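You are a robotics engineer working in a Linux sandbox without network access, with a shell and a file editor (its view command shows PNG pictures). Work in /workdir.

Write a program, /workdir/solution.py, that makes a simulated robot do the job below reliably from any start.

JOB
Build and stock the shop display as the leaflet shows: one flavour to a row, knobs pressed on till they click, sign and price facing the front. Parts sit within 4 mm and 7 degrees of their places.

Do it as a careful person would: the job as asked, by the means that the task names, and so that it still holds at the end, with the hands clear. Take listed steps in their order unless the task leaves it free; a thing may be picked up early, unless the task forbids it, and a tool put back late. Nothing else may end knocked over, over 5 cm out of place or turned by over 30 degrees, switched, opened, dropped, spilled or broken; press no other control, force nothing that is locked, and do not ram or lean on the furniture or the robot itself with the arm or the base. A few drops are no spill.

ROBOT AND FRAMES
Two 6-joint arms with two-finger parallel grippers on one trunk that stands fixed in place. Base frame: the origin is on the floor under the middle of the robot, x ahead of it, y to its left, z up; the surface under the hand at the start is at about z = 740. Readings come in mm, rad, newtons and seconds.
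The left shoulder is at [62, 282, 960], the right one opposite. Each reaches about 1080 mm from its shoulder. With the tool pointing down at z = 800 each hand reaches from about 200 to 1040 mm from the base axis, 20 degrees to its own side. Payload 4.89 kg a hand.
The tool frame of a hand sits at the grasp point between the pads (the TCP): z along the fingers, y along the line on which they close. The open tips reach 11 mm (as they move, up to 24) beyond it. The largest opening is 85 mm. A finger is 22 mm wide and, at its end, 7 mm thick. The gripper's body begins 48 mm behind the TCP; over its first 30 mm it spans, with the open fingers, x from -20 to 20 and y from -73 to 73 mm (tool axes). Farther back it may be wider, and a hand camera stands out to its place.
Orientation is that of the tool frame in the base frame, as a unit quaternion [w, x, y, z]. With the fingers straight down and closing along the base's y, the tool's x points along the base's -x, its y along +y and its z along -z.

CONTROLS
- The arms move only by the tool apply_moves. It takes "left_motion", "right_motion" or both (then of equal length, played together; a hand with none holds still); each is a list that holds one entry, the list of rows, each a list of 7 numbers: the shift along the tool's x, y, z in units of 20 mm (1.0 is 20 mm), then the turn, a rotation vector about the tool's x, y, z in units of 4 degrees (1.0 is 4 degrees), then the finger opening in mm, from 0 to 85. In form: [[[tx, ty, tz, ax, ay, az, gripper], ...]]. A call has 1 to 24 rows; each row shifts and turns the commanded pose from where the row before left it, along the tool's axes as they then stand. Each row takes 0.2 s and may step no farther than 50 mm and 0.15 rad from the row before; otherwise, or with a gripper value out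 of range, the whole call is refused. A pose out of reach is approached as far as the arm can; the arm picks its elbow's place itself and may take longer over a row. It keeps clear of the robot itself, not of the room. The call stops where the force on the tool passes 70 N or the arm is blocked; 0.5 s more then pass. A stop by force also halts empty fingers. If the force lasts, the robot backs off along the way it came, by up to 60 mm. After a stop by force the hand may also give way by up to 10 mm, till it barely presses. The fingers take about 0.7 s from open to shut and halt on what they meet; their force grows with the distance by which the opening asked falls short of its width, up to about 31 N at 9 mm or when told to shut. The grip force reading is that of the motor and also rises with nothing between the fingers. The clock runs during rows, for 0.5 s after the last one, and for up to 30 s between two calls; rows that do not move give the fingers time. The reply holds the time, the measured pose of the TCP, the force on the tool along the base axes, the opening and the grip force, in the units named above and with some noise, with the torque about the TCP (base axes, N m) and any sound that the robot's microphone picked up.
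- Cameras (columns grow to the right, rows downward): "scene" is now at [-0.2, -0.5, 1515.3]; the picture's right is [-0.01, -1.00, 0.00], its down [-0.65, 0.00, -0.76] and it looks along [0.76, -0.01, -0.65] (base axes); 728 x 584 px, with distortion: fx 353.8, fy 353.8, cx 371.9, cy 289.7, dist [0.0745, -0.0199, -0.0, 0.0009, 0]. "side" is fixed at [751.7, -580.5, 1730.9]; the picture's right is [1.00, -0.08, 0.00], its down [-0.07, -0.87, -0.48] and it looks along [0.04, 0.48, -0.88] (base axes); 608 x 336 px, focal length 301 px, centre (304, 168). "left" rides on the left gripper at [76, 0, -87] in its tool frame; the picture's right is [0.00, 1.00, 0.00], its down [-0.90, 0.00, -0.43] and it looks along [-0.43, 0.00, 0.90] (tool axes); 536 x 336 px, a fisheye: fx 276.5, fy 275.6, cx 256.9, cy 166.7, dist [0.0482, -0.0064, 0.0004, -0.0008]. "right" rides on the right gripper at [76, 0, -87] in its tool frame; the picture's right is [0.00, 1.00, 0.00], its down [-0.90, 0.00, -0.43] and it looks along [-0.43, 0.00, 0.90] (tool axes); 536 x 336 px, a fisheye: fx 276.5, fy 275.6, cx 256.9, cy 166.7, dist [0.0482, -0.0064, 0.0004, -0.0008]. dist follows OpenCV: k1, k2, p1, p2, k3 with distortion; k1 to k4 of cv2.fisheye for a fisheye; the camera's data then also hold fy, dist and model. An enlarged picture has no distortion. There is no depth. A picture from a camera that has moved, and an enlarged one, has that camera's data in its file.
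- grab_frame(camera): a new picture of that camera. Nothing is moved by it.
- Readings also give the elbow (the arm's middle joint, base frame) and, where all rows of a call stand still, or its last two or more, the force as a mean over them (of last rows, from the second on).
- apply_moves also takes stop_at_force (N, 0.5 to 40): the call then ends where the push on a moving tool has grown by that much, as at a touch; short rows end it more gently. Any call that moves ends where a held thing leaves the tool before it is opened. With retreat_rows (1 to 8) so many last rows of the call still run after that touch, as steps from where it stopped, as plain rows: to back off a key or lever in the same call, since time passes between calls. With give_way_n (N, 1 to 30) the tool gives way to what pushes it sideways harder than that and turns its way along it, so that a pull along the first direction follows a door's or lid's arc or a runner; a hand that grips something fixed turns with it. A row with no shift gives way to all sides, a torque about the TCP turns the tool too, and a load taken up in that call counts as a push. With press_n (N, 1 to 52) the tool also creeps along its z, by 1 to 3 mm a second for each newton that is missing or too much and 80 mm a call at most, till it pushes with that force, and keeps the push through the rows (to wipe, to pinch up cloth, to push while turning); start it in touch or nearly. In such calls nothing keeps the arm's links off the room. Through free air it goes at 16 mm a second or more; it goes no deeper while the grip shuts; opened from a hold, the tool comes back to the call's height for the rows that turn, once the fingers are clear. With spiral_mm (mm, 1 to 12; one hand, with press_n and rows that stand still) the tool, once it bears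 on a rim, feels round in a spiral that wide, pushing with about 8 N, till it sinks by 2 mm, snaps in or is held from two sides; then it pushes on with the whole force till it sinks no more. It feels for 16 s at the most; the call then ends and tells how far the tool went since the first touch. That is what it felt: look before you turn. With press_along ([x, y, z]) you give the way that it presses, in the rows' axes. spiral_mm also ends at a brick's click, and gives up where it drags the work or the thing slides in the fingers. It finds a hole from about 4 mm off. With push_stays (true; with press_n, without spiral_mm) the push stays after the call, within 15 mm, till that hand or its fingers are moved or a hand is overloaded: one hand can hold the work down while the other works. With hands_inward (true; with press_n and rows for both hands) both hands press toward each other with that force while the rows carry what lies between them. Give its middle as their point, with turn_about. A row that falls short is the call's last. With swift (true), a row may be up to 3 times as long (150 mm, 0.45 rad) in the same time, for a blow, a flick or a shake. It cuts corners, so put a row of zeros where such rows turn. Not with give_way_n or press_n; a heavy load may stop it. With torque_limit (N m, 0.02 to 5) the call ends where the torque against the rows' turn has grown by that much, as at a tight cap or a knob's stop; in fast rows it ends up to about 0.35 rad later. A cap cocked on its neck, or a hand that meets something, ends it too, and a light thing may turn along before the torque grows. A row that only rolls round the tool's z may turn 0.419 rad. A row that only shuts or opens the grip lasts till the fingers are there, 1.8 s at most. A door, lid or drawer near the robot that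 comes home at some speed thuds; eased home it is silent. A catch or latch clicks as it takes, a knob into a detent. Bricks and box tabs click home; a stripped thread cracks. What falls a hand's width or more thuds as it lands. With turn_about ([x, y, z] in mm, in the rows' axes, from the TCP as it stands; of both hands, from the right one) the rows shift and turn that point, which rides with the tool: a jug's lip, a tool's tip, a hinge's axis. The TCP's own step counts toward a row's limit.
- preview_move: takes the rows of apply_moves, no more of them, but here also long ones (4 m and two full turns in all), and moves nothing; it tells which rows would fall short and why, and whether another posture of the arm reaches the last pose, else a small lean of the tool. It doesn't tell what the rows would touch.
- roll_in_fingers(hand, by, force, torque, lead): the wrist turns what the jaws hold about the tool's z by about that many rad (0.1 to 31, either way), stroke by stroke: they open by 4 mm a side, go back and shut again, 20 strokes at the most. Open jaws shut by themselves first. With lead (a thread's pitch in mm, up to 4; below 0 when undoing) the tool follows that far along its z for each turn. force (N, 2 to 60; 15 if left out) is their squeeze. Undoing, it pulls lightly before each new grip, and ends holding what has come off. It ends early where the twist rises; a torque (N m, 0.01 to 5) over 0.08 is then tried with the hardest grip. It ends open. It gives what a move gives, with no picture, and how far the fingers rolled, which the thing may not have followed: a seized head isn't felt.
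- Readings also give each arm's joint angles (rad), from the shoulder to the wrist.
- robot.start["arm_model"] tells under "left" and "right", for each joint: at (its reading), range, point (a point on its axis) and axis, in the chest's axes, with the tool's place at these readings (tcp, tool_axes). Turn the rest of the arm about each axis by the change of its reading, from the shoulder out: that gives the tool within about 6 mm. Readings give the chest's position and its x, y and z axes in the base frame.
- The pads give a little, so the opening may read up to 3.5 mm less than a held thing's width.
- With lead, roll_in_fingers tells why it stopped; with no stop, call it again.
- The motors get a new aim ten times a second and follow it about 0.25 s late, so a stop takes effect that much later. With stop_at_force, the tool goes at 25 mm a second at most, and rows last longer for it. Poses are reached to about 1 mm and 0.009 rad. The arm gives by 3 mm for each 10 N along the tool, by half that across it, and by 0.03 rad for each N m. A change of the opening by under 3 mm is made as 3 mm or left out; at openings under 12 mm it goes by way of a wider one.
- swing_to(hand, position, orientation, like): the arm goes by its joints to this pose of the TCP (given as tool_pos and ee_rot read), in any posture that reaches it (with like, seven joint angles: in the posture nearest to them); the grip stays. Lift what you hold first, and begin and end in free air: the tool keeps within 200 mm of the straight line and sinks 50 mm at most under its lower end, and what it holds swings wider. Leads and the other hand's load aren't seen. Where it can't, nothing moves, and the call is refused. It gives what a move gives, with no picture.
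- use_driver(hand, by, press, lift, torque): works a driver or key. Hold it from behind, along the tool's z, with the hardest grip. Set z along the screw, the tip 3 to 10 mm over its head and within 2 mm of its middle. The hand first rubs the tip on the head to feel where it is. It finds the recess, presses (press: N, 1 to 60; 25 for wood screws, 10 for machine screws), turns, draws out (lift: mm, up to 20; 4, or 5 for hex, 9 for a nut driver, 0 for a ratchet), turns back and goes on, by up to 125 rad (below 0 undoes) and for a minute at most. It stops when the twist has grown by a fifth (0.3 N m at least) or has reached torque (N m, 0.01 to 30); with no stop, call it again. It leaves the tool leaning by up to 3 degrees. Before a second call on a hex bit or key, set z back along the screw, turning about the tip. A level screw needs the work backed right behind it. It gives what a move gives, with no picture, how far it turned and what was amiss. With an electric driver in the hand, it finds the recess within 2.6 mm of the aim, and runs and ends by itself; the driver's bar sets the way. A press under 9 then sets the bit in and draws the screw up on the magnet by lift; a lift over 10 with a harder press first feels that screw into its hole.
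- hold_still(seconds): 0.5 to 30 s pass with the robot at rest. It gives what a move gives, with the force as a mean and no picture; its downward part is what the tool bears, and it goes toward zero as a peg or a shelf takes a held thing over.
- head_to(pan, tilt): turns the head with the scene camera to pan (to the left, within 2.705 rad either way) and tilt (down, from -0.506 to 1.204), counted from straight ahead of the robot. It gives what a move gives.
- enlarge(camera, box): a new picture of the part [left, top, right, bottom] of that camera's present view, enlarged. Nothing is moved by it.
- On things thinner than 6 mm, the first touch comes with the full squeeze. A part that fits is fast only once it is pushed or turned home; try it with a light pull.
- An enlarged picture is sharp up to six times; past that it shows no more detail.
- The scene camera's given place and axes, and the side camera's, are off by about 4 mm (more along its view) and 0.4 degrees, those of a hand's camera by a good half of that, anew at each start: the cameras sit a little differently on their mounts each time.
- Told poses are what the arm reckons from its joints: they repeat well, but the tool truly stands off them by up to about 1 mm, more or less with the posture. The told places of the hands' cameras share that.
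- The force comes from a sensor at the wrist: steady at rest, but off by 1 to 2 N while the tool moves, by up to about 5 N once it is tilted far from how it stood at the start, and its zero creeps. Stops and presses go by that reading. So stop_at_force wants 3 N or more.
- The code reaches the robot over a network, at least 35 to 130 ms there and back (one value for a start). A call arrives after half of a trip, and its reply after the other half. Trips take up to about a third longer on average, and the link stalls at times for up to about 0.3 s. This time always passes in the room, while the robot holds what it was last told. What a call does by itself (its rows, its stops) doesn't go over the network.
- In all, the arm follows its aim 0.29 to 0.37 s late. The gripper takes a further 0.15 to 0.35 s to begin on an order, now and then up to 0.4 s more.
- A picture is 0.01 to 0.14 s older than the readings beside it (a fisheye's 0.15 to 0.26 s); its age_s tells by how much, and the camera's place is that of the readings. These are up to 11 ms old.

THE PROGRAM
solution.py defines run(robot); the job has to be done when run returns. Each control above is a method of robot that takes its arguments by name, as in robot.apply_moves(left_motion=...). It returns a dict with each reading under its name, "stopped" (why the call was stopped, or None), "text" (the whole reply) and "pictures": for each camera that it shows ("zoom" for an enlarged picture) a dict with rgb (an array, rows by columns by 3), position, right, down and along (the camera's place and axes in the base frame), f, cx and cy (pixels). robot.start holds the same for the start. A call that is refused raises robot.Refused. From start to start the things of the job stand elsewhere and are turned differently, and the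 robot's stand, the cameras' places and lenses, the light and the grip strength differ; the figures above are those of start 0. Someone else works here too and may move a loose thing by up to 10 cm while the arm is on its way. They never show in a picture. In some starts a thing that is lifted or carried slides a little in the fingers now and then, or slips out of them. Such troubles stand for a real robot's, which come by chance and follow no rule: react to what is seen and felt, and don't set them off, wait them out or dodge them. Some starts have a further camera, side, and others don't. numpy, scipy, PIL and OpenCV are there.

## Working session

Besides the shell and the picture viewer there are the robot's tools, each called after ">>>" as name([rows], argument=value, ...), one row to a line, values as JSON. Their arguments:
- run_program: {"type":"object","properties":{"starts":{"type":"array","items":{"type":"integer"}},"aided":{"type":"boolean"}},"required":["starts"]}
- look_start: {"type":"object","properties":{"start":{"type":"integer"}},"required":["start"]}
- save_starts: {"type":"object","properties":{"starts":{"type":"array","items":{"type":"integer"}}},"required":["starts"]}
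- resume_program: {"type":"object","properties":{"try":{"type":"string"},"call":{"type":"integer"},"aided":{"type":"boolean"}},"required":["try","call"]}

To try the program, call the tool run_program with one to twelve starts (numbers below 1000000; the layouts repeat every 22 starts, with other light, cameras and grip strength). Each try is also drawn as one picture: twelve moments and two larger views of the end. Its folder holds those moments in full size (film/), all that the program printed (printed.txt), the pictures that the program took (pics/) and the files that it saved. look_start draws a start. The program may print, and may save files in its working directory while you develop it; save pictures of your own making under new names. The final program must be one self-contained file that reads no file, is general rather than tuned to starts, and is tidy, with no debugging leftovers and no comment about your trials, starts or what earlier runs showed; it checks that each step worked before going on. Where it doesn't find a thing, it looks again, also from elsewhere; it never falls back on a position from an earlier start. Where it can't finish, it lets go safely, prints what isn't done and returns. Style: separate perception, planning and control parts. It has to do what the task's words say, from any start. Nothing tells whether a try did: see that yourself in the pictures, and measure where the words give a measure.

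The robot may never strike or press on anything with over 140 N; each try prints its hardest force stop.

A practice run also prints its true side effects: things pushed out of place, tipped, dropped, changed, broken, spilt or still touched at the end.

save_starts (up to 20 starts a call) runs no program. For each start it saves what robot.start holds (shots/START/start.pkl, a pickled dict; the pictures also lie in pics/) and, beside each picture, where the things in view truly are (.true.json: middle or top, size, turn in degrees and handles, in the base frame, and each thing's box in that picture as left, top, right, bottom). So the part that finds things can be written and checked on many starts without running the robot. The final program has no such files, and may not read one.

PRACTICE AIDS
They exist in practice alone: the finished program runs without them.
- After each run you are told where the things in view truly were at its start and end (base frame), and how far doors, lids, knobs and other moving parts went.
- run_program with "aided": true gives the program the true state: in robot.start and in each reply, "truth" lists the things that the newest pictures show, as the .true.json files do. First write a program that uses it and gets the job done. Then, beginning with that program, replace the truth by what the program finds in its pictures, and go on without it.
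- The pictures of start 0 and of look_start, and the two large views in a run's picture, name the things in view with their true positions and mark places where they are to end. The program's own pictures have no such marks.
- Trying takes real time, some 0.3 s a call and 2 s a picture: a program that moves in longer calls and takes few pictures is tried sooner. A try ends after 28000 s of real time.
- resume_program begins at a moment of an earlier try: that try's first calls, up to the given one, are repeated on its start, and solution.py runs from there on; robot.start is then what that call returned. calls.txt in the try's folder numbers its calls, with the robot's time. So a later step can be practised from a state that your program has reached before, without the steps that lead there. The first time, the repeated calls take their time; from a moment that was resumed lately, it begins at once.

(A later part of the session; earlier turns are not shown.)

View /workdir/pics/m2.png

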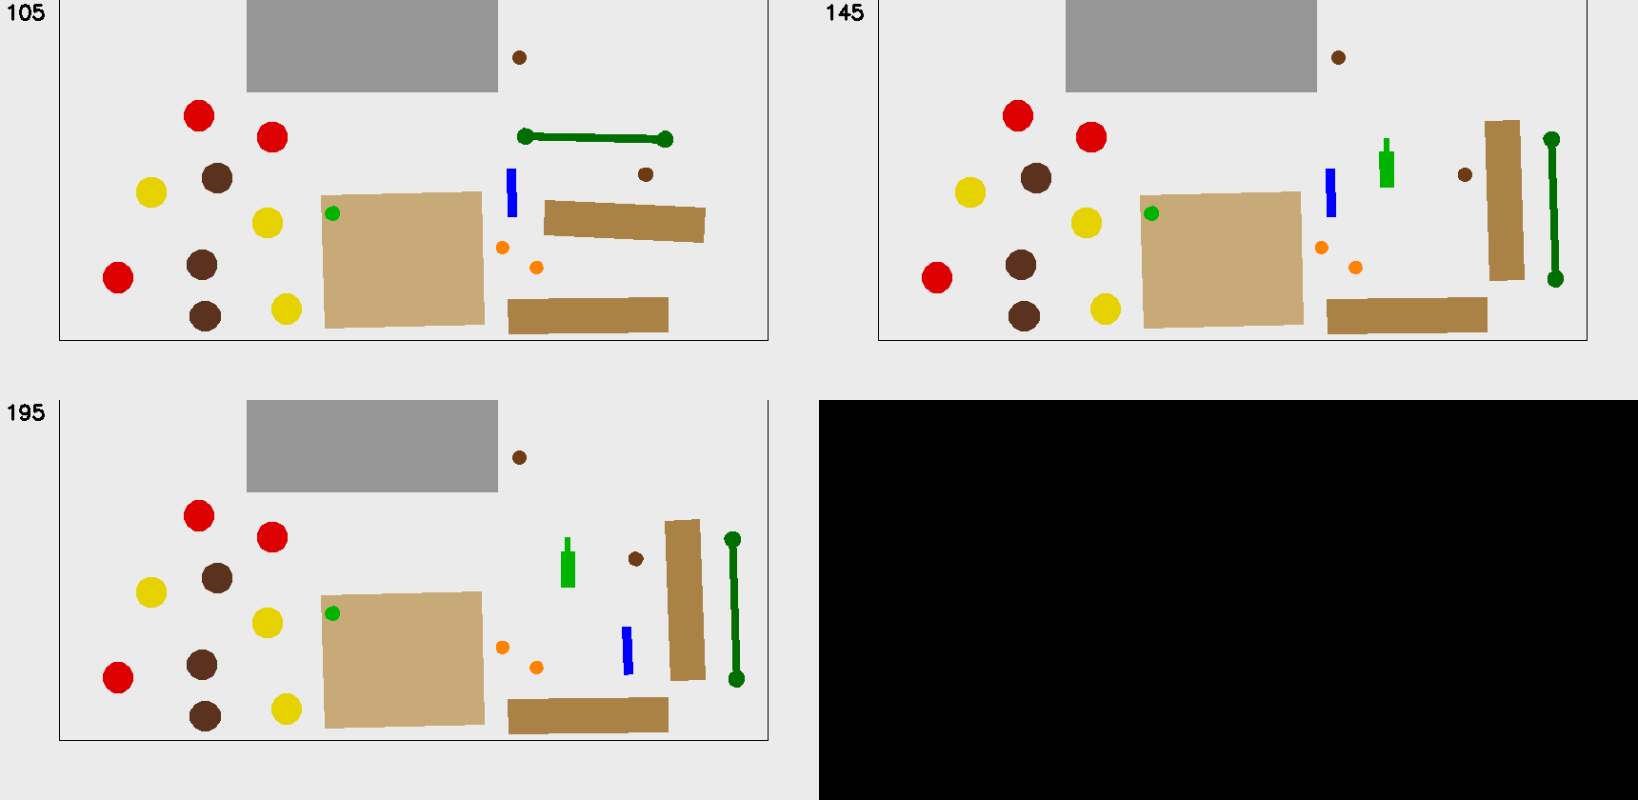

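```bash
cd /workdir && wc -l src/*.py && cat src/b_kit.py && cat src/e_planning.py
```

```text
   231 src/a_geometry.py
   224 src/b_kit.py
   118 src/c_robot.py
   512 src/d_perception.py
   443 src/d_world.py
   498 src/e_planning.py
   123 src/f_control.py
   546 src/g_job.py
    65 src/z_debug.py
  2760 total


# ======================================================================================
# Model of the kit.  Each part has its origin in the middle of its underside,
# x along its length and its front toward -y.
# ======================================================================================

TABLE = 740.0
PEG_X, MIDDLE_ROW, BACK_ROW, BASE_ROW, SLOT_ROW = 118.0, 15.0, 81.0, -51.0, -97.0
POCKET_XS, POCKET_DEPTH = (-68.0, 0.0, 68.0), 8.0
BASE_HEIGHT, SHELF_HEIGHT = 20.0, 12.0
SHORT_HEIGHT, TALL_HEIGHT, PEG_LENGTH, PIN_LENGTH = 26.0, 60.0, 13.0, 23.0


@dataclass(eq=False)
class Mark:
    """Points on a patch that tells which way up a part is, and points on a plain patch beside it.

    Both face along the normal.  The contrast says how the logs of their red, green and blue differ.
    """
    points: np.ndarray
    plain: np.ndarray
    normal: np.ndarray
    contrast: tuple

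    def facing(self, pose, eye):
        """How well the mark can be seen from a point, from 0 to 1."""
        toward = unit(eye - transform(pose, self.points.mean(0)))
        return np.clip(4 * dot(pose[:3, :3] @ self.normal, toward) - 1, 0, 1)


@dataclass(eq=False)
class Kind:
    """Shape and colours of a part.

    It looks the same after a turn by period; 0 means round.  Falls are the turns, in degrees,
    in which it comes to rest when it is knocked over.  Half a turn about one of its flips leaves
    its outline much the same.  Contents show through a clear wall.
    """
    name: str
    solids: list
    period: float = 0.0
    hollows: tuple = ()
    labels: tuple = ()
    falls: tuple = ()
    flips: tuple = ()
    contents: tuple = ()
    mark: Mark = None

    @cached_property
    def corners(self):
        return np.vstack([solid.corners() for solid in self.solids])

    @cached_property
    def spheres(self):
        return np.vstack([solid.spheres() for solid in self.solids])

    @cached_property
    def middle(self):
        return (self.corners.min(0) + self.corners.max(0)) / 2

    @cached_property
    def size(self):
        return np.ptp(self.corners, axis=0)

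    @cached_property
    def rests(self):
        """The ways in which it can rest on a level, with its middle over the origin; upright first."""
        fallen = [turn(fall * DEG) @ shift(*-self.middle) for fall in self.falls]
        return [np.eye(4)] + [raised(pose, -min(solid.moved(pose).lowest() for solid in self.solids))
                              for pose in fallen]

    def twins(self, pose):
        """A pose and those that could be mistaken for it."""
        return [pose] + [pose @ turn(axis * np.pi, self.middle) for axis in self.flips]


def pockets(y, top):
    return [cylinder(x, y, (top - POCKET_DEPTH, top), 48.6, "wood") for x in POCKET_XS]


def post(name, height, colour):
    return Kind(name, [cylinder(0, 0, (0, height), 24, colour, fillets=(0.5, 0.5)),
                       cylinder(0, 0, (height, height + PIN_LENGTH), 8, "brown", fillets=(0, 1.5))], falls=(90 * EX,))


def tub(colour, *snack_colours):
    return Kind(colour + " tub",
                [cylinder(0, 0, (42, 52), 52, colour, fillets=(0, 1.5)), cylinder(0, 0, (0, 42), 47)],
                labels=[cylinder(0, 0, (52, 52.1), 43, colour, "white"),
                        cylinder(0, 0, (52, 52.2), 28, "white", "print")],
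                falls=(86.6 * EX, 180 * EX),
                contents=(cylinder(0, 0, (0, 42), 45, "white", "black", *snack_colours),))


BASE = Kind("base",
            [box((-135, 135), (-112, 112), (0, BASE_HEIGHT), "wood")]
            + [cylinder(x, y, (BASE_HEIGHT, BASE_HEIGHT + PEG_LENGTH), 8, "brown", fillets=(0, 1.5))
               for x in (-PEG_X, PEG_X) for y in (MIDDLE_ROW, BACK_ROW)], 2 * np.pi,
            hollows=pockets(BASE_ROW, BASE_HEIGHT)
            + [box((-40.8, 40.8), (SLOT_ROW - 7.8, SLOT_ROW + 7.8),
                   (BASE_HEIGHT - POCKET_DEPTH, BASE_HEIGHT), "wood")], flips=(EZ,))
SHELF = Kind("shelf", [box((-135, 135), (-29, 29), (0, SHELF_HEIGHT), "wood")], np.pi,
             hollows=pockets(0, SHELF_HEIGHT)
             + [cylinder(x, 0, (0, SHELF_HEIGHT), 9.6, "wood") for x in (-PEG_X, PEG_X)])
SHORT_POST = post("short post", SHORT_HEIGHT, "brown")
TALL_POST = post("tall post", TALL_HEIGHT, "green")
KNOB = Kind("knob", [cylinder(0, 0, (0, 20), 22, "orange", fillets=(0.3, 5))],
            falls=(90 * EX, 180 * EX), flips=(EX,), mark=Mark(2.2 * ring(12), 7.5 * ring(12), -EZ, (0, -1, 0)))
SIGN = Kind("header sign",
            [box((-130, 130), (-6, 6), (68, 114), "green")]
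            + [cylinder(x, 0, (0, 17), 28, "green", fillets=(0.5, 1)) for x in (-PEG_X, PEG_X)]
            + [cylinder(x, 0, (17, 68), 10, "green") for x in (-PEG_X, PEG_X)], 2 * np.pi,
            labels=[box((-130, 130), (-6.1, -6), (68, 114), "white", "print", "brown", "black")],
            falls=(94 * EX, -94 * EX), flips=(EZ,))
PRICE = Kind("price block", [box((-40, 40), (-7, 7), (0, 32), "blue")], 2 * np.pi,
             labels=[box((-40, 40), (-7.1, -7), (0, 32), "white", "red", "brown", "wood", "black")],
             falls=(90 * EX, -90 * EX, 90 * EY, -90 * EY, 180 * EX), flips=(EX, EY, EZ),
             mark=Mark(*(lattice(spread(27, 2), [-7], zs) for zs in (range(20, 25), range(8, 13))), -EY, (1, -1, 0)))
TUBS = YELLOW_TUB, RED_TUB, BROWN_TUB = tub("yellow", "print", "wood"), tub("red", "brown", "wood", "orange"), tub("brown")
LEAFLET = Kind("leaflet",
               [box((-212, 212), (0, 3), (0, 304), "white", "wood", "print").moved(shift(y=-95) @ turn(EX * -30.5 * DEG)),
                box((-212, 212), (-3, 0), (0, 262)).moved(shift(y=97) @ turn(EX * 8 * DEG))], 2 * np.pi)

KIT = {BASE: 1, SHELF: 2, LEAFLET: 1, SIGN: 1, YELLOW_TUB: 3, RED_TUB: 3, BROWN_TUB: 3, PRICE: 1,
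       TALL_POST: 2, SHORT_POST: 2, KNOB: 2}
PARTS = [kind for kind in KIT if kind not in (BASE, LEAFLET)]


@dataclass(eq=False)
class Thing:
    """A part, and whether it is known for sure which way up and round it is."""
    kind: Kind
    pose: np.ndarray
    sure: bool = True

    @property
    def upright(self):
        return self.pose[2, 2] > 0.8

    def solids(self):
        return [solid.moved(self.pose) for solid in self.kind.solids]

    def middle(self):
        return transform(self.pose, self.kind.middle)


def solids_of(things):
    return [solid for thing in things for solid in thing.solids()]


@dataclass(eq=False)
class Place:
    """Where a part belongs, in the base's frame, how deep it goes in and what carries it."""
    name: str
    kind: Kind
    pose: np.ndarray
    depth: float
    supports: tuple = ()
    thing: Thing = None
    clicked: bool = False


def leaflet_steps():
    """The places in the display, grouped by the leaflet's steps from the second on."""
    sides = (("left", -PEG_X), ("right", PEG_X))
    middle, top = BASE_HEIGHT + SHORT_HEIGHT, BASE_HEIGHT + TALL_HEIGHT
    stub = PIN_LENGTH - SHELF_HEIGHT

    def posts(kind, y):
        return [Place(f"{side} {kind.name}", kind, shift(x, y, BASE_HEIGHT), PEG_LENGTH) for side, x in sides]

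    def row(kind, y, level, *supports):
        return [Place(f"{side} {kind.name}", kind, shift(x, y, level - POCKET_DEPTH), POCKET_DEPTH, supports)
                for side, x in zip(("left", "middle", "right"), POCKET_XS)][::-1]

    tall, short = posts(TALL_POST, BACK_ROW), posts(SHORT_POST, MIDDLE_ROW)
    middle_shelf = Place("middle shelf", SHELF, shift(0, MIDDLE_ROW, middle), PIN_LENGTH, tuple(short))
    top_shelf = Place("top shelf", SHELF, shift(0, BACK_ROW, top), PIN_LENGTH, tuple(tall))
    knobs = [Place(f"{side} knob", KNOB, shift(x, MIDDLE_ROW, middle + SHELF_HEIGHT), stub, (under,))
             for (side, x), under in zip(sides, short)]
    return [tall + short,
            [middle_shelf, top_shelf],
            knobs,
            row(YELLOW_TUB, BACK_ROW, top + SHELF_HEIGHT, top_shelf),
            row(RED_TUB, MIDDLE_ROW, middle + SHELF_HEIGHT, middle_shelf),
            row(BROWN_TUB, BASE_ROW, BASE_HEIGHT),
            [Place("price block", PRICE, shift(0, SLOT_ROW, BASE_HEIGHT - POCKET_DEPTH), POCKET_DEPTH),
             Place("header sign", SIGN, shift(0, BACK_ROW, top + SHELF_HEIGHT), stub, tuple(tall))]]


def equivalents(kind, pose, count=36):
    """The poses in which a kind looks the same as in the given one."""
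    angles = np.arange(0, 2 * np.pi - 1e-6, kind.period or 2 * np.pi / count)
    return pose @ resting(np.c_[np.zeros((len(angles), 2)), angles], shift(z=-TABLE))


def on_table(pose):
    """The pose of a thing that stands on the table, from one that is a little off in height or tilt."""
    return shift(*pose[:2, 3], TABLE) @ turn(EZ * yaw_of(pose))


def rest_of(pose):
    """The way in which a thing rests: its pose, taken to the origin."""
    return shift(*-pose[:2, 3], -TABLE) @ pose


def resting(spots, rest):
    """Poses on the table from rows of x, y and yaw, for a thing that rests in the given way."""
    poses = np.tile(np.eye(4), (len(spots), 1, 1))
    poses[:, :2, 3], poses[:, 2, 3] = spots[:, :2], TABLE
    poses[:, 0, 0] = poses[:, 1, 1] = np.cos(spots[:, 2])
    poses[:, 1, 0] = np.sin(spots[:, 2])
    poses[:, 0, 1] = -poses[:, 1, 0]
    return poses @ rest


def misfit(kind, pose, goal):
    """How far a part is from a pose: its middle in mm, and its turn in rad."""
    error = inverse(goal) @ pose
    turned = angle_between(error[:3, 2], EZ)
    if kind.period:
        turned = np.hypot(turned, wrap(yaw_of(error), kind.period))
    return length(transform(error, kind.middle) - kind.middle), turned


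# ======================================================================================
# Planning: grips
# ======================================================================================

APPROACH_GAP, RELEASE_GAP = 12.0, 6.0
LIFT = 65.0

# Ways to pinch each kind: x and height of the point between the pads, lowest height that the
# pads may reach down to, width, direction of closing (0 is along the part's y), and cost.
PINCHES = {
    SHORT_POST: [(0, 15, 3.5, 24, 0, 0), (0, 19, 7, 24, 0, 0.6), (0, 20, 11, 24, 0, 2)],
    TALL_POST: [(0, 42, 24, 24, 0, 0), (0, 50, 36, 24, 0, 0.5)],
    KNOB: [(0, 12, 3.5, 22, 0, 0), (0, 15, 9.5, 22, 0, 3)],
    SHELF: [(0, 8, 1.5, 58, 0, 0), (-22, 8, 1.5, 58, 0, 1.5), (22, 8, 1.5, 58, 0, 1.5)],
    SIGN: [(x, 100, 80, 12, yaw, abs(x) / 20) for x in (0, -25, 25) for yaw in (0, np.pi)],
    PRICE: [(x, 25, low, 14, yaw, cost) for yaw in (0, np.pi)
            for x, low, cost in ((0, 11, 0), (-28, 12, 0.3), (28, 12, 0.3), (-28, 19, 0.8), (28, 19, 0.8))]
    + [(0, 24, 12, 80, yaw, 6) for yaw in (-np.pi / 2, np.pi / 2)],
    **{kind: [(0, 46, 31, 52, 0, 0), (0, 47, 36, 52, 0, 0.5)] for kind in TUBS}}

# The same for fallen parts: x and height of the point, the axis along which the pads close, and width.
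FALLEN_PINCHES = {
    SHORT_POST: [(0, 13, EY, 24), (0, 19, EY, 24), (0, 24.5, EZ, 49)],
    TALL_POST: [(0, 36, EY, 24)],
    KNOB: [(0, 8, EY, 22), (0, 12, EY, 22), (0, 10, EZ, 20)],
    SHELF: [],
    SIGN: [(-PEG_X, 40, EX, 10), (PEG_X, 40, EX, 10), (0, 91, EZ, 46)],
    PRICE: [(0, 13, EX, 80), (0, 19, EX, 80), (0, 16, EZ, 32), (-30, 16, EY, 14), (0, 16, EY, 14), (30, 16, EY, 14)],
    **{kind: [(0, 46, EY, 52), (0, 20, EY, 47), (0, 26, EZ, 52)] for kind in TUBS}}


@dataclass(eq=False)
class Grip:
    """The tool's pose in the frame of the part that it holds."""
    tool: np.ndarray
    width: float
    cost: float = 0.0


def pinch(point, depth, width, yaw, tilt):
    return tool_poses([*point, yaw, 0, tilt]) @ shift(z=depth - tip_reach(width))


def pinch_depth(room, tilt):
    """How far the tips may reach past a point that has so much room below it."""
    return min((room - PAD_HALF_WIDTH * abs(np.sin(tilt))) / np.cos(tilt), 22)


@lru_cache(maxsize=None)
def hand_spheres(opening):
    return np.vstack([solid.spheres() for solid in finger_solids(opening)]
                     + [solid.spheres(1.1) for solid in HAND_SOLIDS + [CAMERA_GUARD]])


def spares_the_part(kind, grip):
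    """Whether only the pads touch a part in a grip."""
    spheres = hand_spheres(round(grip.width + 1))
    margins = np.where(spheres[:, 2] < -45, 5.0, -0.5)
    return clearance(kind.solids, transform(grip.tool[None], spheres[:, :3]), spheres[:, 3] + margins)[0] > 0


def upright_grips(kind):
    return [Grip(pinch((x, 0, height), depth, width, yaw, tilt), width, cost + (tilt / (28 * DEG)) ** 2)
            for x, height, lowest, width, yaw, cost in PINCHES[kind] for tilt in np.arange(-48, 49, 8) * DEG
            if (depth := pinch_depth(height - lowest, tilt)) > 2]


def contact_area(kind, grip):
    """How many square mm of a pad, the lesser of the two, lie on a part in a grip."""
    faces = [lattice(spread(PAD_HALF_WIDTH - 0.5, 1), [side * grip.width / 2], tip_reach(grip.width) - np.arange(0.5, 37))
             for side in (-1, 1)]
    return min(np.any([solid.distance(transform(grip.tool, face)) < 0.3 for solid in kind.solids], 0).sum()
               for face in faces)


def fallen_grips(kind):
    """Grips from all round each line of closing; the less of the pads they use, the more they cost."""
    grips = []
    for x, height, axis, width in FALLEN_PINCHES[kind]:
        frame = shift(x, 0, height) @ turn(swing(EY, axis))
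        tilts = np.arange(0, 360, 15) if kind.period or axis is not EZ else [0]
        yaws = (0, np.pi) if kind.period or axis is EZ else [0]
        for tilt, yaw, depth in itertools.product(tilts, yaws, (10, 3.5) if kind in TUBS else (8, 4.5, 1.5, -2.5)):
            grip = Grip(frame @ pinch((0, 0, 0), depth, width, yaw, tilt * DEG), width)
            if (area := contact_area(kind, grip)) > 35:
                grips.append(replace(grip, cost=120 / area))
    return grips


@lru_cache(maxsize=None)
def grips_of(kind, upright=True):
    return [grip for grip in (upright_grips if upright else fallen_grips)(kind) if spares_the_part(kind, grip)]


def lift_height(kind):
    """How far a part is lifted straight up before it is carried off."""
    return {SIGN: 36.0, SHELF: 48.0}.get(kind, LIFT)


def hand_gaps(arm, tools, opening, obstacles, limit=30.0):
    """For each tool pose, the least gap between hand or wrist and the obstacles; 0 on the table."""
    spheres = hand_spheres(round(opening))
    link_centres, link_radii = arm.link_spheres(tools)
    centres = np.concatenate([transform(tools, spheres[:, :3]), link_centres], 1)
    radii = np.r_[spheres[:, 3], link_radii]
    over_table = centres[..., 2] - radii - TABLE - np.r_[6.0 * (spheres[:, 2] < -45), 20 + 0 * link_radii]
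    return np.where(over_table.min(1) > 0.5, clearance(obstacles, centres, radii, limit), 0.0)


def part_gaps(kind, poses, obstacles, limit=30.0):
    return clearance(obstacles, transform(poses, kind.spheres[:, :3]), kind.spheres[:, 3], limit)
< truncated lines 349-486 >
...ip at a touch are given a wide berth."""
        tippy = self.world.loose(SIGN, LEAFLET)
        return [solid.grown(5.0 * (thing in tippy)) for thing in self.world.others(*but) for solid in thing.solids()]

    def route(self, arm, start, goal, opening, thing=None, hold=None):
        """Waypoints, if need be by way of an upright pose high up, or None; a carried thing stays over the table."""
        refuge, load, table = arm.shoulder[:2], None, self.world.table
        if thing:
            refuge, load = np.clip(refuge, table.min(0) + 130, table.max(0) - 130), (thing.kind, hold)
        conditions = opening, self.obstacles(thing), refuge, load
        if path := plan_path(arm, start, goal, *conditions):
            return path
        hub = tool_poses([max(refuge[0], 700), -200 * arm.inward, TABLE + 300, 0, 0, 0])
        legs = [plan_path(arm, *ends, *conditions) for ends in ((start, hub), (hub, goal))]
        return legs[0] + legs[1][1:] if all(legs) else None

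    def pickups(self, thing, *but):
        """For each arm and grip that can take a thing, a transfer that goes no farther."""
        kind, grips, lift = thing.kind, grips_of(thing.kind, thing.upright), lift_height(thing.kind)
        obstacles = self.obstacles(thing, *but)
        neighbours = solids_of(self.world.others(thing, *but, *self.world.display()))
        best = {}
        for arm in self.arms if grips else ():
            ways = [(equivalents(kind, thing.pose), APPROACH_GAP, 0.0)]
            if kind is SIGN and thing.upright:
                ways += [(tipped_toward(thing, arm.shoulder, lean * DEG)[None], 26 + 3.4 * lean, 1 + lean / 5)
                         for lean in (5, 9, 13, 17)]
            for poses, spare, extra in ways:
                column = np.array([raised(poses[0], height) for height in np.linspace(10, lift, 6)])
                if part_gaps(kind, column, neighbours).min() < -2:
                    continue
                for grip, cost, pose in zip(grips, *best_stances(arm, grips, poses, spare, lift, obstacles)):
                    cost += grip.cost + extra + 2 * max(self.tried.count((arm, grip)) - 1, 0)
                    transfer = Transfer(arm, thing, grip, pose, pose, cost, spare)
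                    best[arm, grip] = min(transfer, best.get((arm, grip), transfer), key=lambda option: option.cost)
        return [transfer for transfer in best.values() if np.isfinite(transfer.cost)]

    def transfers(self, pickups, ends):
        """The ways to carry on from the pickups to any of the poses, the cheapest first."""
        found = []
        for arm in self.arms:
            if own := [pickup for pickup in pickups if pickup.arm is arm]:
                thing = own[0].thing
                stances = best_stances(arm, [pickup.grip for pickup in own], ends, RELEASE_GAP,
                                       lift_height(thing.kind), self.obstacles(thing))
                found += [replace(pickup, end=end, cost=pickup.cost + cost)
                          for pickup, cost, end in zip(own, *stances) if np.isfinite(cost)]
        return sorted(found, key=lambda transfer: transfer.cost)

    def first_with_path(self, transfers):
        for transfer in transfers[:8]:
            kind, grip = transfer.thing.kind, transfer.grip
            start, end = (raised(pose @ grip.tool, lift_height(kind)) for pose in (transfer.start, transfer.end))
            if self.route(transfer.arm, start, end, grip.width, transfer.thing, inverse(grip.tool)):
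                return transfer
        return None

    def direct(self, thing, place):
        return self.first_with_path(self.transfers(self.pickups(thing), equivalents(thing.kind, self.world.goal(place))))

    def free_spots(self, thing, arms, rest, count=4):
        """Poses on the table with room around them that are handy for the arms, the best first.

        A part that is to lie on its side points at the robot, ready to be stood up.
        """
        kind, table = thing.kind, self.world.table
        if abs(rest[2, 2]) < 0.5:
            yaws = [np.pi - np.arctan2(rest[1, 2], rest[0, 2])]
        else:
            yaws = yaw_of(self.world.base.pose) + np.array([0, np.pi / 2] if kind.period else [0])
        spots = lattice(*[np.arange(low, high, 14.0) for low, high in zip(table.min(0), table.max(0))], yaws)
        farthest = np.max([length(spots[:, :2] - arm.shoulder[:2]) for arm in arms], 0)
        poses, farthest = resting(spots[farthest < 960], rest), farthest[farthest < 960]
        footprint = kind.corners[transform(rest, kind.corners)[:, 2] < 4]
        margins = inside_by(table, transform(poses, footprint)).min(1)
        obstacles, limit = self.obstacles(thing) + self.reserved, 50.0 if thing.upright and kind is not SIGN else 110.0
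        heights = (0, -70) if kind is SIGN else (0, 70)  # nothing is to end up under the sign's plate
        gaps = np.min([part_gaps(kind, raised(poses, height), obstacles, limit) for height in heights], 0)
        costs = (60 / np.maximum(gaps, 1) + 40 / np.maximum(margins, 1) + (np.maximum(farthest - 780, 0) / 110) ** 2
                 + length(poses[:, :2, 3] - thing.pose[:2, 3]) / 700)
        costs[(gaps < 12) | (margins < 15)] = np.inf
        chosen = []
        while len(chosen) < count and np.isfinite(costs.min()):
            chosen.append(poses[costs.argmin()])
            costs[length(poses[:, :2, 3] - chosen[-1][:2, 3]) < 50] = np.inf
        return chosen

    def to_free_spots(self, pickups, rest, later_arm=None):
        """Transfers to free spots, from which the given arm can take the thing later."""
        for arm in sorted({pickup.arm for pickup in pickups}, key=lambda arm: length(arm.shoulder - pickups[0].start[:3, 3])):
            own = [pickup for pickup in pickups if pickup.arm is arm]
            thing = own[0].thing
            for spot in self.free_spots(thing, [arm, later_arm or arm], rest):
                ends = equivalents(thing.kind, spot)
                if thing.kind is PRICE or not thing.upright:
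                    ends = np.vstack([ends, turn(EZ * np.pi, transform(spot, thing.kind.middle)) @ ends])
                if transfer := self.first_with_path(self.transfers(own, ends)):
                    yield transfer

    def stand_aside(self, thing, later_arm=None):
        """A transfer that stands a thing on a free spot, or None."""
        return first_of(self.to_free_spots(self.pickups(thing), np.eye(4), later_arm))

    def set_aside(self, thing):
        """The same, or else a first step: a fallen part is laid where it can be stood up from."""
        if (transfer := self.stand_aside(thing)) or thing.upright:
            return transfer
        pickups, pose = self.pickups(thing), thing.pose
        for rest in thing.kind.rests[1:]:
            for transfer in self.to_free_spots(pickups, rest):
                thing.pose = transfer.end
                helps = self.stand_aside(thing) if rest[2, 2] > -0.5 else self.moved_aside.count(thing) < 2
                thing.pose = pose
                if helps:
                    return transfer
        return None

    def drop_off(self, arm):
        """A transfer that takes what an arm holds to a free spot, or None."""
        thing, grip = arm.load, Grip(inverse(arm.hold), arm.load_width)
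        rest = min(thing.kind.rests, key=lambda rest: length(rest[2, :3] - thing.pose[2, :3]))
        for spot in self.free_spots(thing, [arm], rest, 8):
            costs, ends = best_stances(arm, [grip], equivalents(thing.kind, spot), RELEASE_GAP,
                                       lift_height(thing.kind), self.obstacles(thing))
            if np.isfinite(costs[0]):
                return Transfer(arm, thing, grip, thing.pose, ends[0], costs[0])
        return None

    def placing_arm(self, place):
        """The arm that gets a part into a place most easily."""
        kind, obstacles = place.kind, solids_of(self.world.display())
        grips, poses = grips_of(kind), equivalents(kind, self.world.goal(place))
        return min(self.arms, key=lambda arm: np.min(
            best_stances(arm, grips, poses, RELEASE_GAP, lift_height(kind), obstacles)[0] + [grip.cost for grip in grips]))

    def hindrances(self, thing):
        """The loose parts that hinder the hands from taking a thing, each with the room that a hand needs."""
        gaps = {other: part_gaps(thing.kind, thing.pose[None], other.solids(), 200.0)[0] - other.kind.size[2]
                for other in self.world.loose(*PARTS) if other is not thing}
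        near = sorted((other for other in gaps if gaps[other] < 70), key=gaps.get)[:5]
        without, without_all = {other: self.pickups(thing, other) for other in near}, self.pickups(thing, *near)
        for other in sorted(near, key=lambda other: -len(without[other])):
            if without_all and self.moved_aside.count(other) < 2:
                pickup = min(without[other] or without_all, key=lambda option: option.cost)
                tool, opening = pickup.start @ pickup.grip.tool, pickup.grip.width + APPROACH_GAP
                yield other, [solid.grown(8.0) for height in (0, LIFT)
                              for solid in pickup.arm.outline(raised(tool, height), min(opening, FULL_OPENING))]

    def clear_away(self, thing, room):
        """A transfer that takes a thing to a free spot outside the solids of a room, or None."""
        self.reserved = room
        transfer = self.set_aside(thing)
        self.reserved = []
        return transfer

    def make_room(self, things):
        """A transfer that takes away a part which hinders the hands from getting at any of the things."""
        return first_of(self.clear_away(other, room) for thing in things for other, room in self.hindrances(thing))

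    def tidy_up(self):
        """The next move toward having all loose parts stand on the table, or None."""
        things = sorted(self.world.astray(), key=lambda thing: -thing.middle()[2])
        return first_of(map(self.set_aside, things)) or self.make_room(things)

    def next_transfer(self, place):
        """The next move toward filling a place, and whether it ends there."""
        goal, direct = self.world.goal(place), []
        things = sorted((thing for thing in self.world.loose(place.kind) if thing.upright),
                        key=lambda thing: length(thing.middle() - goal[:3, 3]))
        for thing in things:
            if not any(transfer.cost < 7 for transfer in direct):
                direct += filter(None, [self.direct(thing, place)])
        best = min(direct, key=lambda transfer: transfer.cost, default=None)
        if best and best.cost < 11:
            return best, True
        arm = self.placing_arm(place)
        for thing in things:
            if self.moved_aside.count(thing) < (1 if best else 2):
                transfer = self.stand_aside(thing, arm)
                if transfer and (best is None or transfer.cost < best.cost - 2):
                    return transfer, False
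        return (best, True) if best else (self.make_room(things), False)

    def stretch(self, poses):
        """How hard it is to reach the back row with the base in each of the poses."""
        left, right = sorted(self.arms, key=lambda arm: arm.inward)
        back_row = transform(poses, [(0, BACK_ROW, 0), (POCKET_XS[-1], BACK_ROW, 0)])[..., :2]
        return ((np.maximum(length(back_row[:, 0] - right.shoulder[:2]) - 855, 0) / 18) ** 2
                + (np.maximum(length(back_row[:, 1] - left.shoulder[:2]) - 960, 0) / 30) ** 2)

    def base_goal(self):
        """Where the base should stand, and the solids that it sweeps on its way there.

        There it faces the robot and its back row is within easy reach; on the way it meets
        as few parts as may be.
        """
        world, start = self.world, self.world.base.pose
        facing = -np.pi / 2
        yaws = {facing, facing + np.clip(wrap(yaw_of(start) - facing), -8 * DEG, 8 * DEG)}
        spots = lattice(start[0, 3] + np.arange(-200, 41, 10), start[1, 3] + np.arange(-120, 121, 15), sorted(yaws))
        goals = resting(spots, np.eye(4))
        costs = (self.stretch(goals) + length(goals[:, :2, 3] - start[:2, 3]) / 150
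                 + np.abs(wrap(yaw_of(goals) - yaw_of(start))))
        costs[inside_by(world.table, transform(goals, BASE.solids[0].corners())).min(1) < 12] = np.inf
        best = (np.inf, None)
        for index in np.argsort(costs)[:120]:
            if costs[index] >= best[0]:
                break
            penalties = [{LEAFLET: 100, SIGN: 6, SHELF: 3}.get(thing.kind, 1) for thing in self.in_the_way(goals[index])]
            best = min(best, (costs[index] + sum(penalties), goals[index]), key=lambda option: option[0])
        return best[1]

    def base_track(self, goal):
        """Poses of the base as it slides to a goal and turns there."""
        start = self.world.base.pose
        begin, end = (np.r_[pose[:2, 3], yaw_of(pose)] for pose in (start, goal))
        end[2] = begin[2] + wrap(end[2] - begin[2])
        corner = np.r_[end[:2], begin[2]]
        slide = np.linspace(begin, corner, int(length(corner - begin) / 12) + 2)
        swivel = np.linspace(corner, end, int(abs(end[2] - begin[2]) / 0.05) + 2)
        return resting(np.vstack([slide, swivel[1:]]), np.eye(4))

    def in_the_way(self, goal):
        """The things that the base would meet, or come closer to than is good, on its way to a goal."""
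        track, board = self.base_track(goal), BASE.solids[0]
        backs = np.linalg.inv(track @ board.pose)
        found = []
        for thing in self.world.others(*self.world.display()):
            spheres = thing.kind.spheres[thing.kind.spheres[:, 2] < 50]
            local = transform(backs, transform(thing.pose, spheres[:, :3]))
            gaps = (length(np.maximum(np.abs(local[..., :2]) - board.half[:2], 0)) - spheres[:, 3]).min(1)
            if gaps.min() < min(12, gaps[0] - 2):
                found.append(thing)
        return found

    def base_grip(self, goal):
        """An arm and a grip on the bridge between two pockets with which to slide the base."""
        track, options = self.base_track(goal), []
        obstacles = self.obstacles(self.world.base)
        for arm, x, yaw, tilt in itertools.product(self.arms, (-34, 34), (-np.pi / 2, np.pi / 2), np.arange(-16, 17, 8) * DEG):
            tool = pinch((x, BASE_ROW, BASE_HEIGHT - 2), pinch_depth(POCKET_DEPTH - 3.5, tilt), 25, yaw, tilt)
            tools = track @ tool
            rolls = arm.solve(tools)["roll"]
            if np.abs(np.diff(rolls)).max() < 1:
                cost = stance_costs(arm, tools, 45, LIFT, obstacles).max() + (tilt / (10 * DEG)) ** 2
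                options.append(Transfer(arm, self.world.base, Grip(tool, 25), track[0], goal, cost, 18.0))
        best = min(options, key=lambda transfer: transfer.cost)
        return best if np.isfinite(best.cost) else None
```

```bash
cd /workdir && sed -n 100,250p src/e_planning.py
```

```text
def hand_gaps(arm, tools, opening, obstacles, limit=30.0):
    """For each tool pose, the least gap between hand or wrist and the obstacles; 0 on the table."""
    spheres = hand_spheres(round(opening))
    link_centres, link_radii = arm.link_spheres(tools)
    centres = np.concatenate([transform(tools, spheres[:, :3]), link_centres], 1)
    radii = np.r_[spheres[:, 3], link_radii]
    over_table = centres[..., 2] - radii - TABLE - np.r_[6.0 * (spheres[:, 2] < -45), 20 + 0 * link_radii]
    return np.where(over_table.min(1) > 0.5, clearance(obstacles, centres, radii, limit), 0.0)


def part_gaps(kind, poses, obstacles, limit=30.0):
    return clearance(obstacles, transform(poses, kind.spheres[:, :3]), kind.spheres[:, 3], limit)


def stance_costs(arm, tools, opening, lift, obstacles):
    """Cost of each tool pose, from the room and the reach that it has when rising straight up."""
    costs, steep = np.full(len(tools), np.inf), tools[:, 2, 2] < -0.55
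    tools = tools[steep]
    slack = np.minimum(arm.slack(tools), arm.slack(raised(tools, lift)))
    gaps = np.where(slack > 0, 14.0, 0.0)
    for height in lift * np.array([0, 0.15, 0.35, 0.65, 1]):
        alive = np.flatnonzero(gaps > 0.8)
        if len(alive):
            gaps[alive] = np.minimum(gaps[alive], hand_gaps(arm, raised(tools[alive], height), opening, obstacles, 14.0))
    joints = arm.solve(tools)
    costs[steep] = (np.where(gaps > 0.8, 8 / np.maximum(gaps + 0.5, 1), np.inf) + np.maximum(1 - slack / 30, 0) ** 2
                    + 0.15 * joints["roll"] ** 2 + 0.5 * joints["splay"] ** 2)
    return costs


def best_stances(arm, grips, poses, spare_opening, lift, obstacles):
    """For each grip, the least cost over the part's possible poses and the pose that has it."""
    tools = poses[None] @ np.array([grip.tool for grip in grips])[:, None]
    widths = np.array([grip.width for grip in grips])
    costs = np.zeros(tools.shape[:2])
    for width in np.unique(widths):
        opening = min(width + spare_opening, FULL_OPENING)
        found = stance_costs(arm, tools[widths == width].reshape(-1, 4, 4), opening, lift, obstacles)
        costs[widths == width] = found.reshape(-1, len(poses))
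    return costs.min(1), poses[costs.argmin(1)]


# ======================================================================================
# Planning: paths
# ======================================================================================

def along_path(waypoints, step, turn_step):
    """Rows of tool coordinates through the waypoints, the first left out."""
    rows = []
    for start, end in zip(waypoints, waypoints[1:]):
        count = max(length((end - start)[:3]) / step, np.abs(end - start)[3:].sum() / turn_step)
        if count > 1e-3:
            rows += list(np.linspace(start, end, int(np.ceil(count)) + 1)[1:])
    return np.array(rows or waypoints[-1:])


def exit_waypoints(arm, start, height, refuge, spare):
    """Straight up as far as the arm reaches, then up to the height and toward a refuge till reach is to spare."""
    column = np.tile(start, (12, 1))
    column[:, 2] = np.linspace(start[2], height, 12)
    reached = np.cumprod(arm.slack(tool_poses(column)) > 0).sum()
    row = np.linspace(column[-1], np.r_[refuge, column[-1, 2:]], int(length(refuge - start[:2]) / 8) + 2)
    slack = arm.slack(tool_poses(row))
    return [column[max(reached - 1, 0)], row[np.argmax(slack >= min(spare, slack.max()))]]


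def plan_path(arm, start, goal, opening, obstacles, refuge, load):
    """Waypoints from one tool pose to another, or None.  A load is a kind and its pose in the tool."""
    def gaps(waypoints):
        tools = tool_poses(np.vstack([waypoints[0], along_path(waypoints, 12, 0.07)]))
        if arm.slack(tools[1:]).min() < -2:
            return -1.0
        found = hand_gaps(arm, tools, opening, obstacles).min()
        if load:
            poses = tools @ load[1]
            over_table = transform(poses, load[0].corners)[..., 2].min() - TABLE
            found = min(found, part_gaps(load[0], poses, obstacles).min(), over_table)
        return found

    start, goal = arm.coordinates(start), arm.coordinates(goal)
    at_ends = np.array([gaps([start, start]), gaps([goal, goal])])
    if length((goal - start)[:3]) < 40 and gaps([start, goal]) > min(*at_ends, 12) - 1:
        return [start, goal]
    best, best_merit = None, -np.inf
    for rise, spare in itertools.product((0, 25, 50, 80, 115, 155, 200), (4, 70, 170)):
        height = max(start[2], goal[2]) + rise
        out, back = ([end] + exit_waypoints(arm, end, height, refuge, spare) for end in (start, goal))
        crossing = gaps([out[-1], back[-1]])
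        merit = min(crossing, 24) - 0.01 * rise - 0.005 * spare
        if crossing < 4 or merit <= best_merit:
            continue
        on_exits = np.array([gaps(out), gaps(back)])
        squeeze = np.maximum(np.minimum(at_ends - 1, 5) - on_exits, 0).sum()
        if np.all(on_exits > np.minimum(at_ends - 1, 1.5)) and merit - 5 * squeeze > best_merit:
            best, best_merit = out + back[::-1], merit - 5 * squeeze
            if crossing >= 24 and not squeeze:
                break
    return best


def viewpoint(arm, target, distance, yaw):
    """A tool pose from which the hand's camera sees a point, leaning no more than the reach demands."""
    outward = unit(np.r_[target[:2] - arm.shoulder[:2], 0])
    upright = tool_poses([0, 0, 0, np.arctan2(outward[1], outward[0]) + yaw, 0, 0])
    for lean in np.arange(0, 42, 3) * DEG:
        tool = turn(np.cross(outward, EZ) * lean) @ upright
        camera = tool @ CAMERA_IN_TOOL
        tool[:3, 3] = target - distance * camera[:3, :3] @ unit(np.array([0, -0.15, 1])) - camera[:3, 3]
        if arm.slack(tool[None])[0] > 15:
            return tool
    return None


def parking_pose(arm):
    return tool_poses([480, -600 * arm.inward, TABLE + 310, 0, 0, 0])


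# ======================================================================================
# Planning: moving the parts and the base
# ======================================================================================

@dataclass(eq=False)
class Transfer:
    """One arm takes a thing, which is in the pose start, with a grip and brings it to the pose end."""
    arm: Kinematics
    thing: Thing
    grip: Grip
    start: np.ndarray
    end: np.ndarray
    cost: float
    spare_opening: float = APPROACH_GAP


def tipped_toward(thing, point, lean):
    """The pose of the sign when it is tipped on its feet toward a point."""
    side = np.sign(transform(inverse(thing.pose), point)[1])
    return thing.pose @ turn(EX * -side * lean, np.array([0, side * 14.0, 0]))


class Planner:
    """Chooses arms, grips, free spots on the table and the base's place."""

    def __init__(self, world, arms):
        self.world, self.arms = world, arms
        self.reserved = []  # solids that nothing is to be put into
        self.moved_aside = []
        self.tried = []  # each arm and grip tried since a part was last taken

    def obstacles(self, *but):
```

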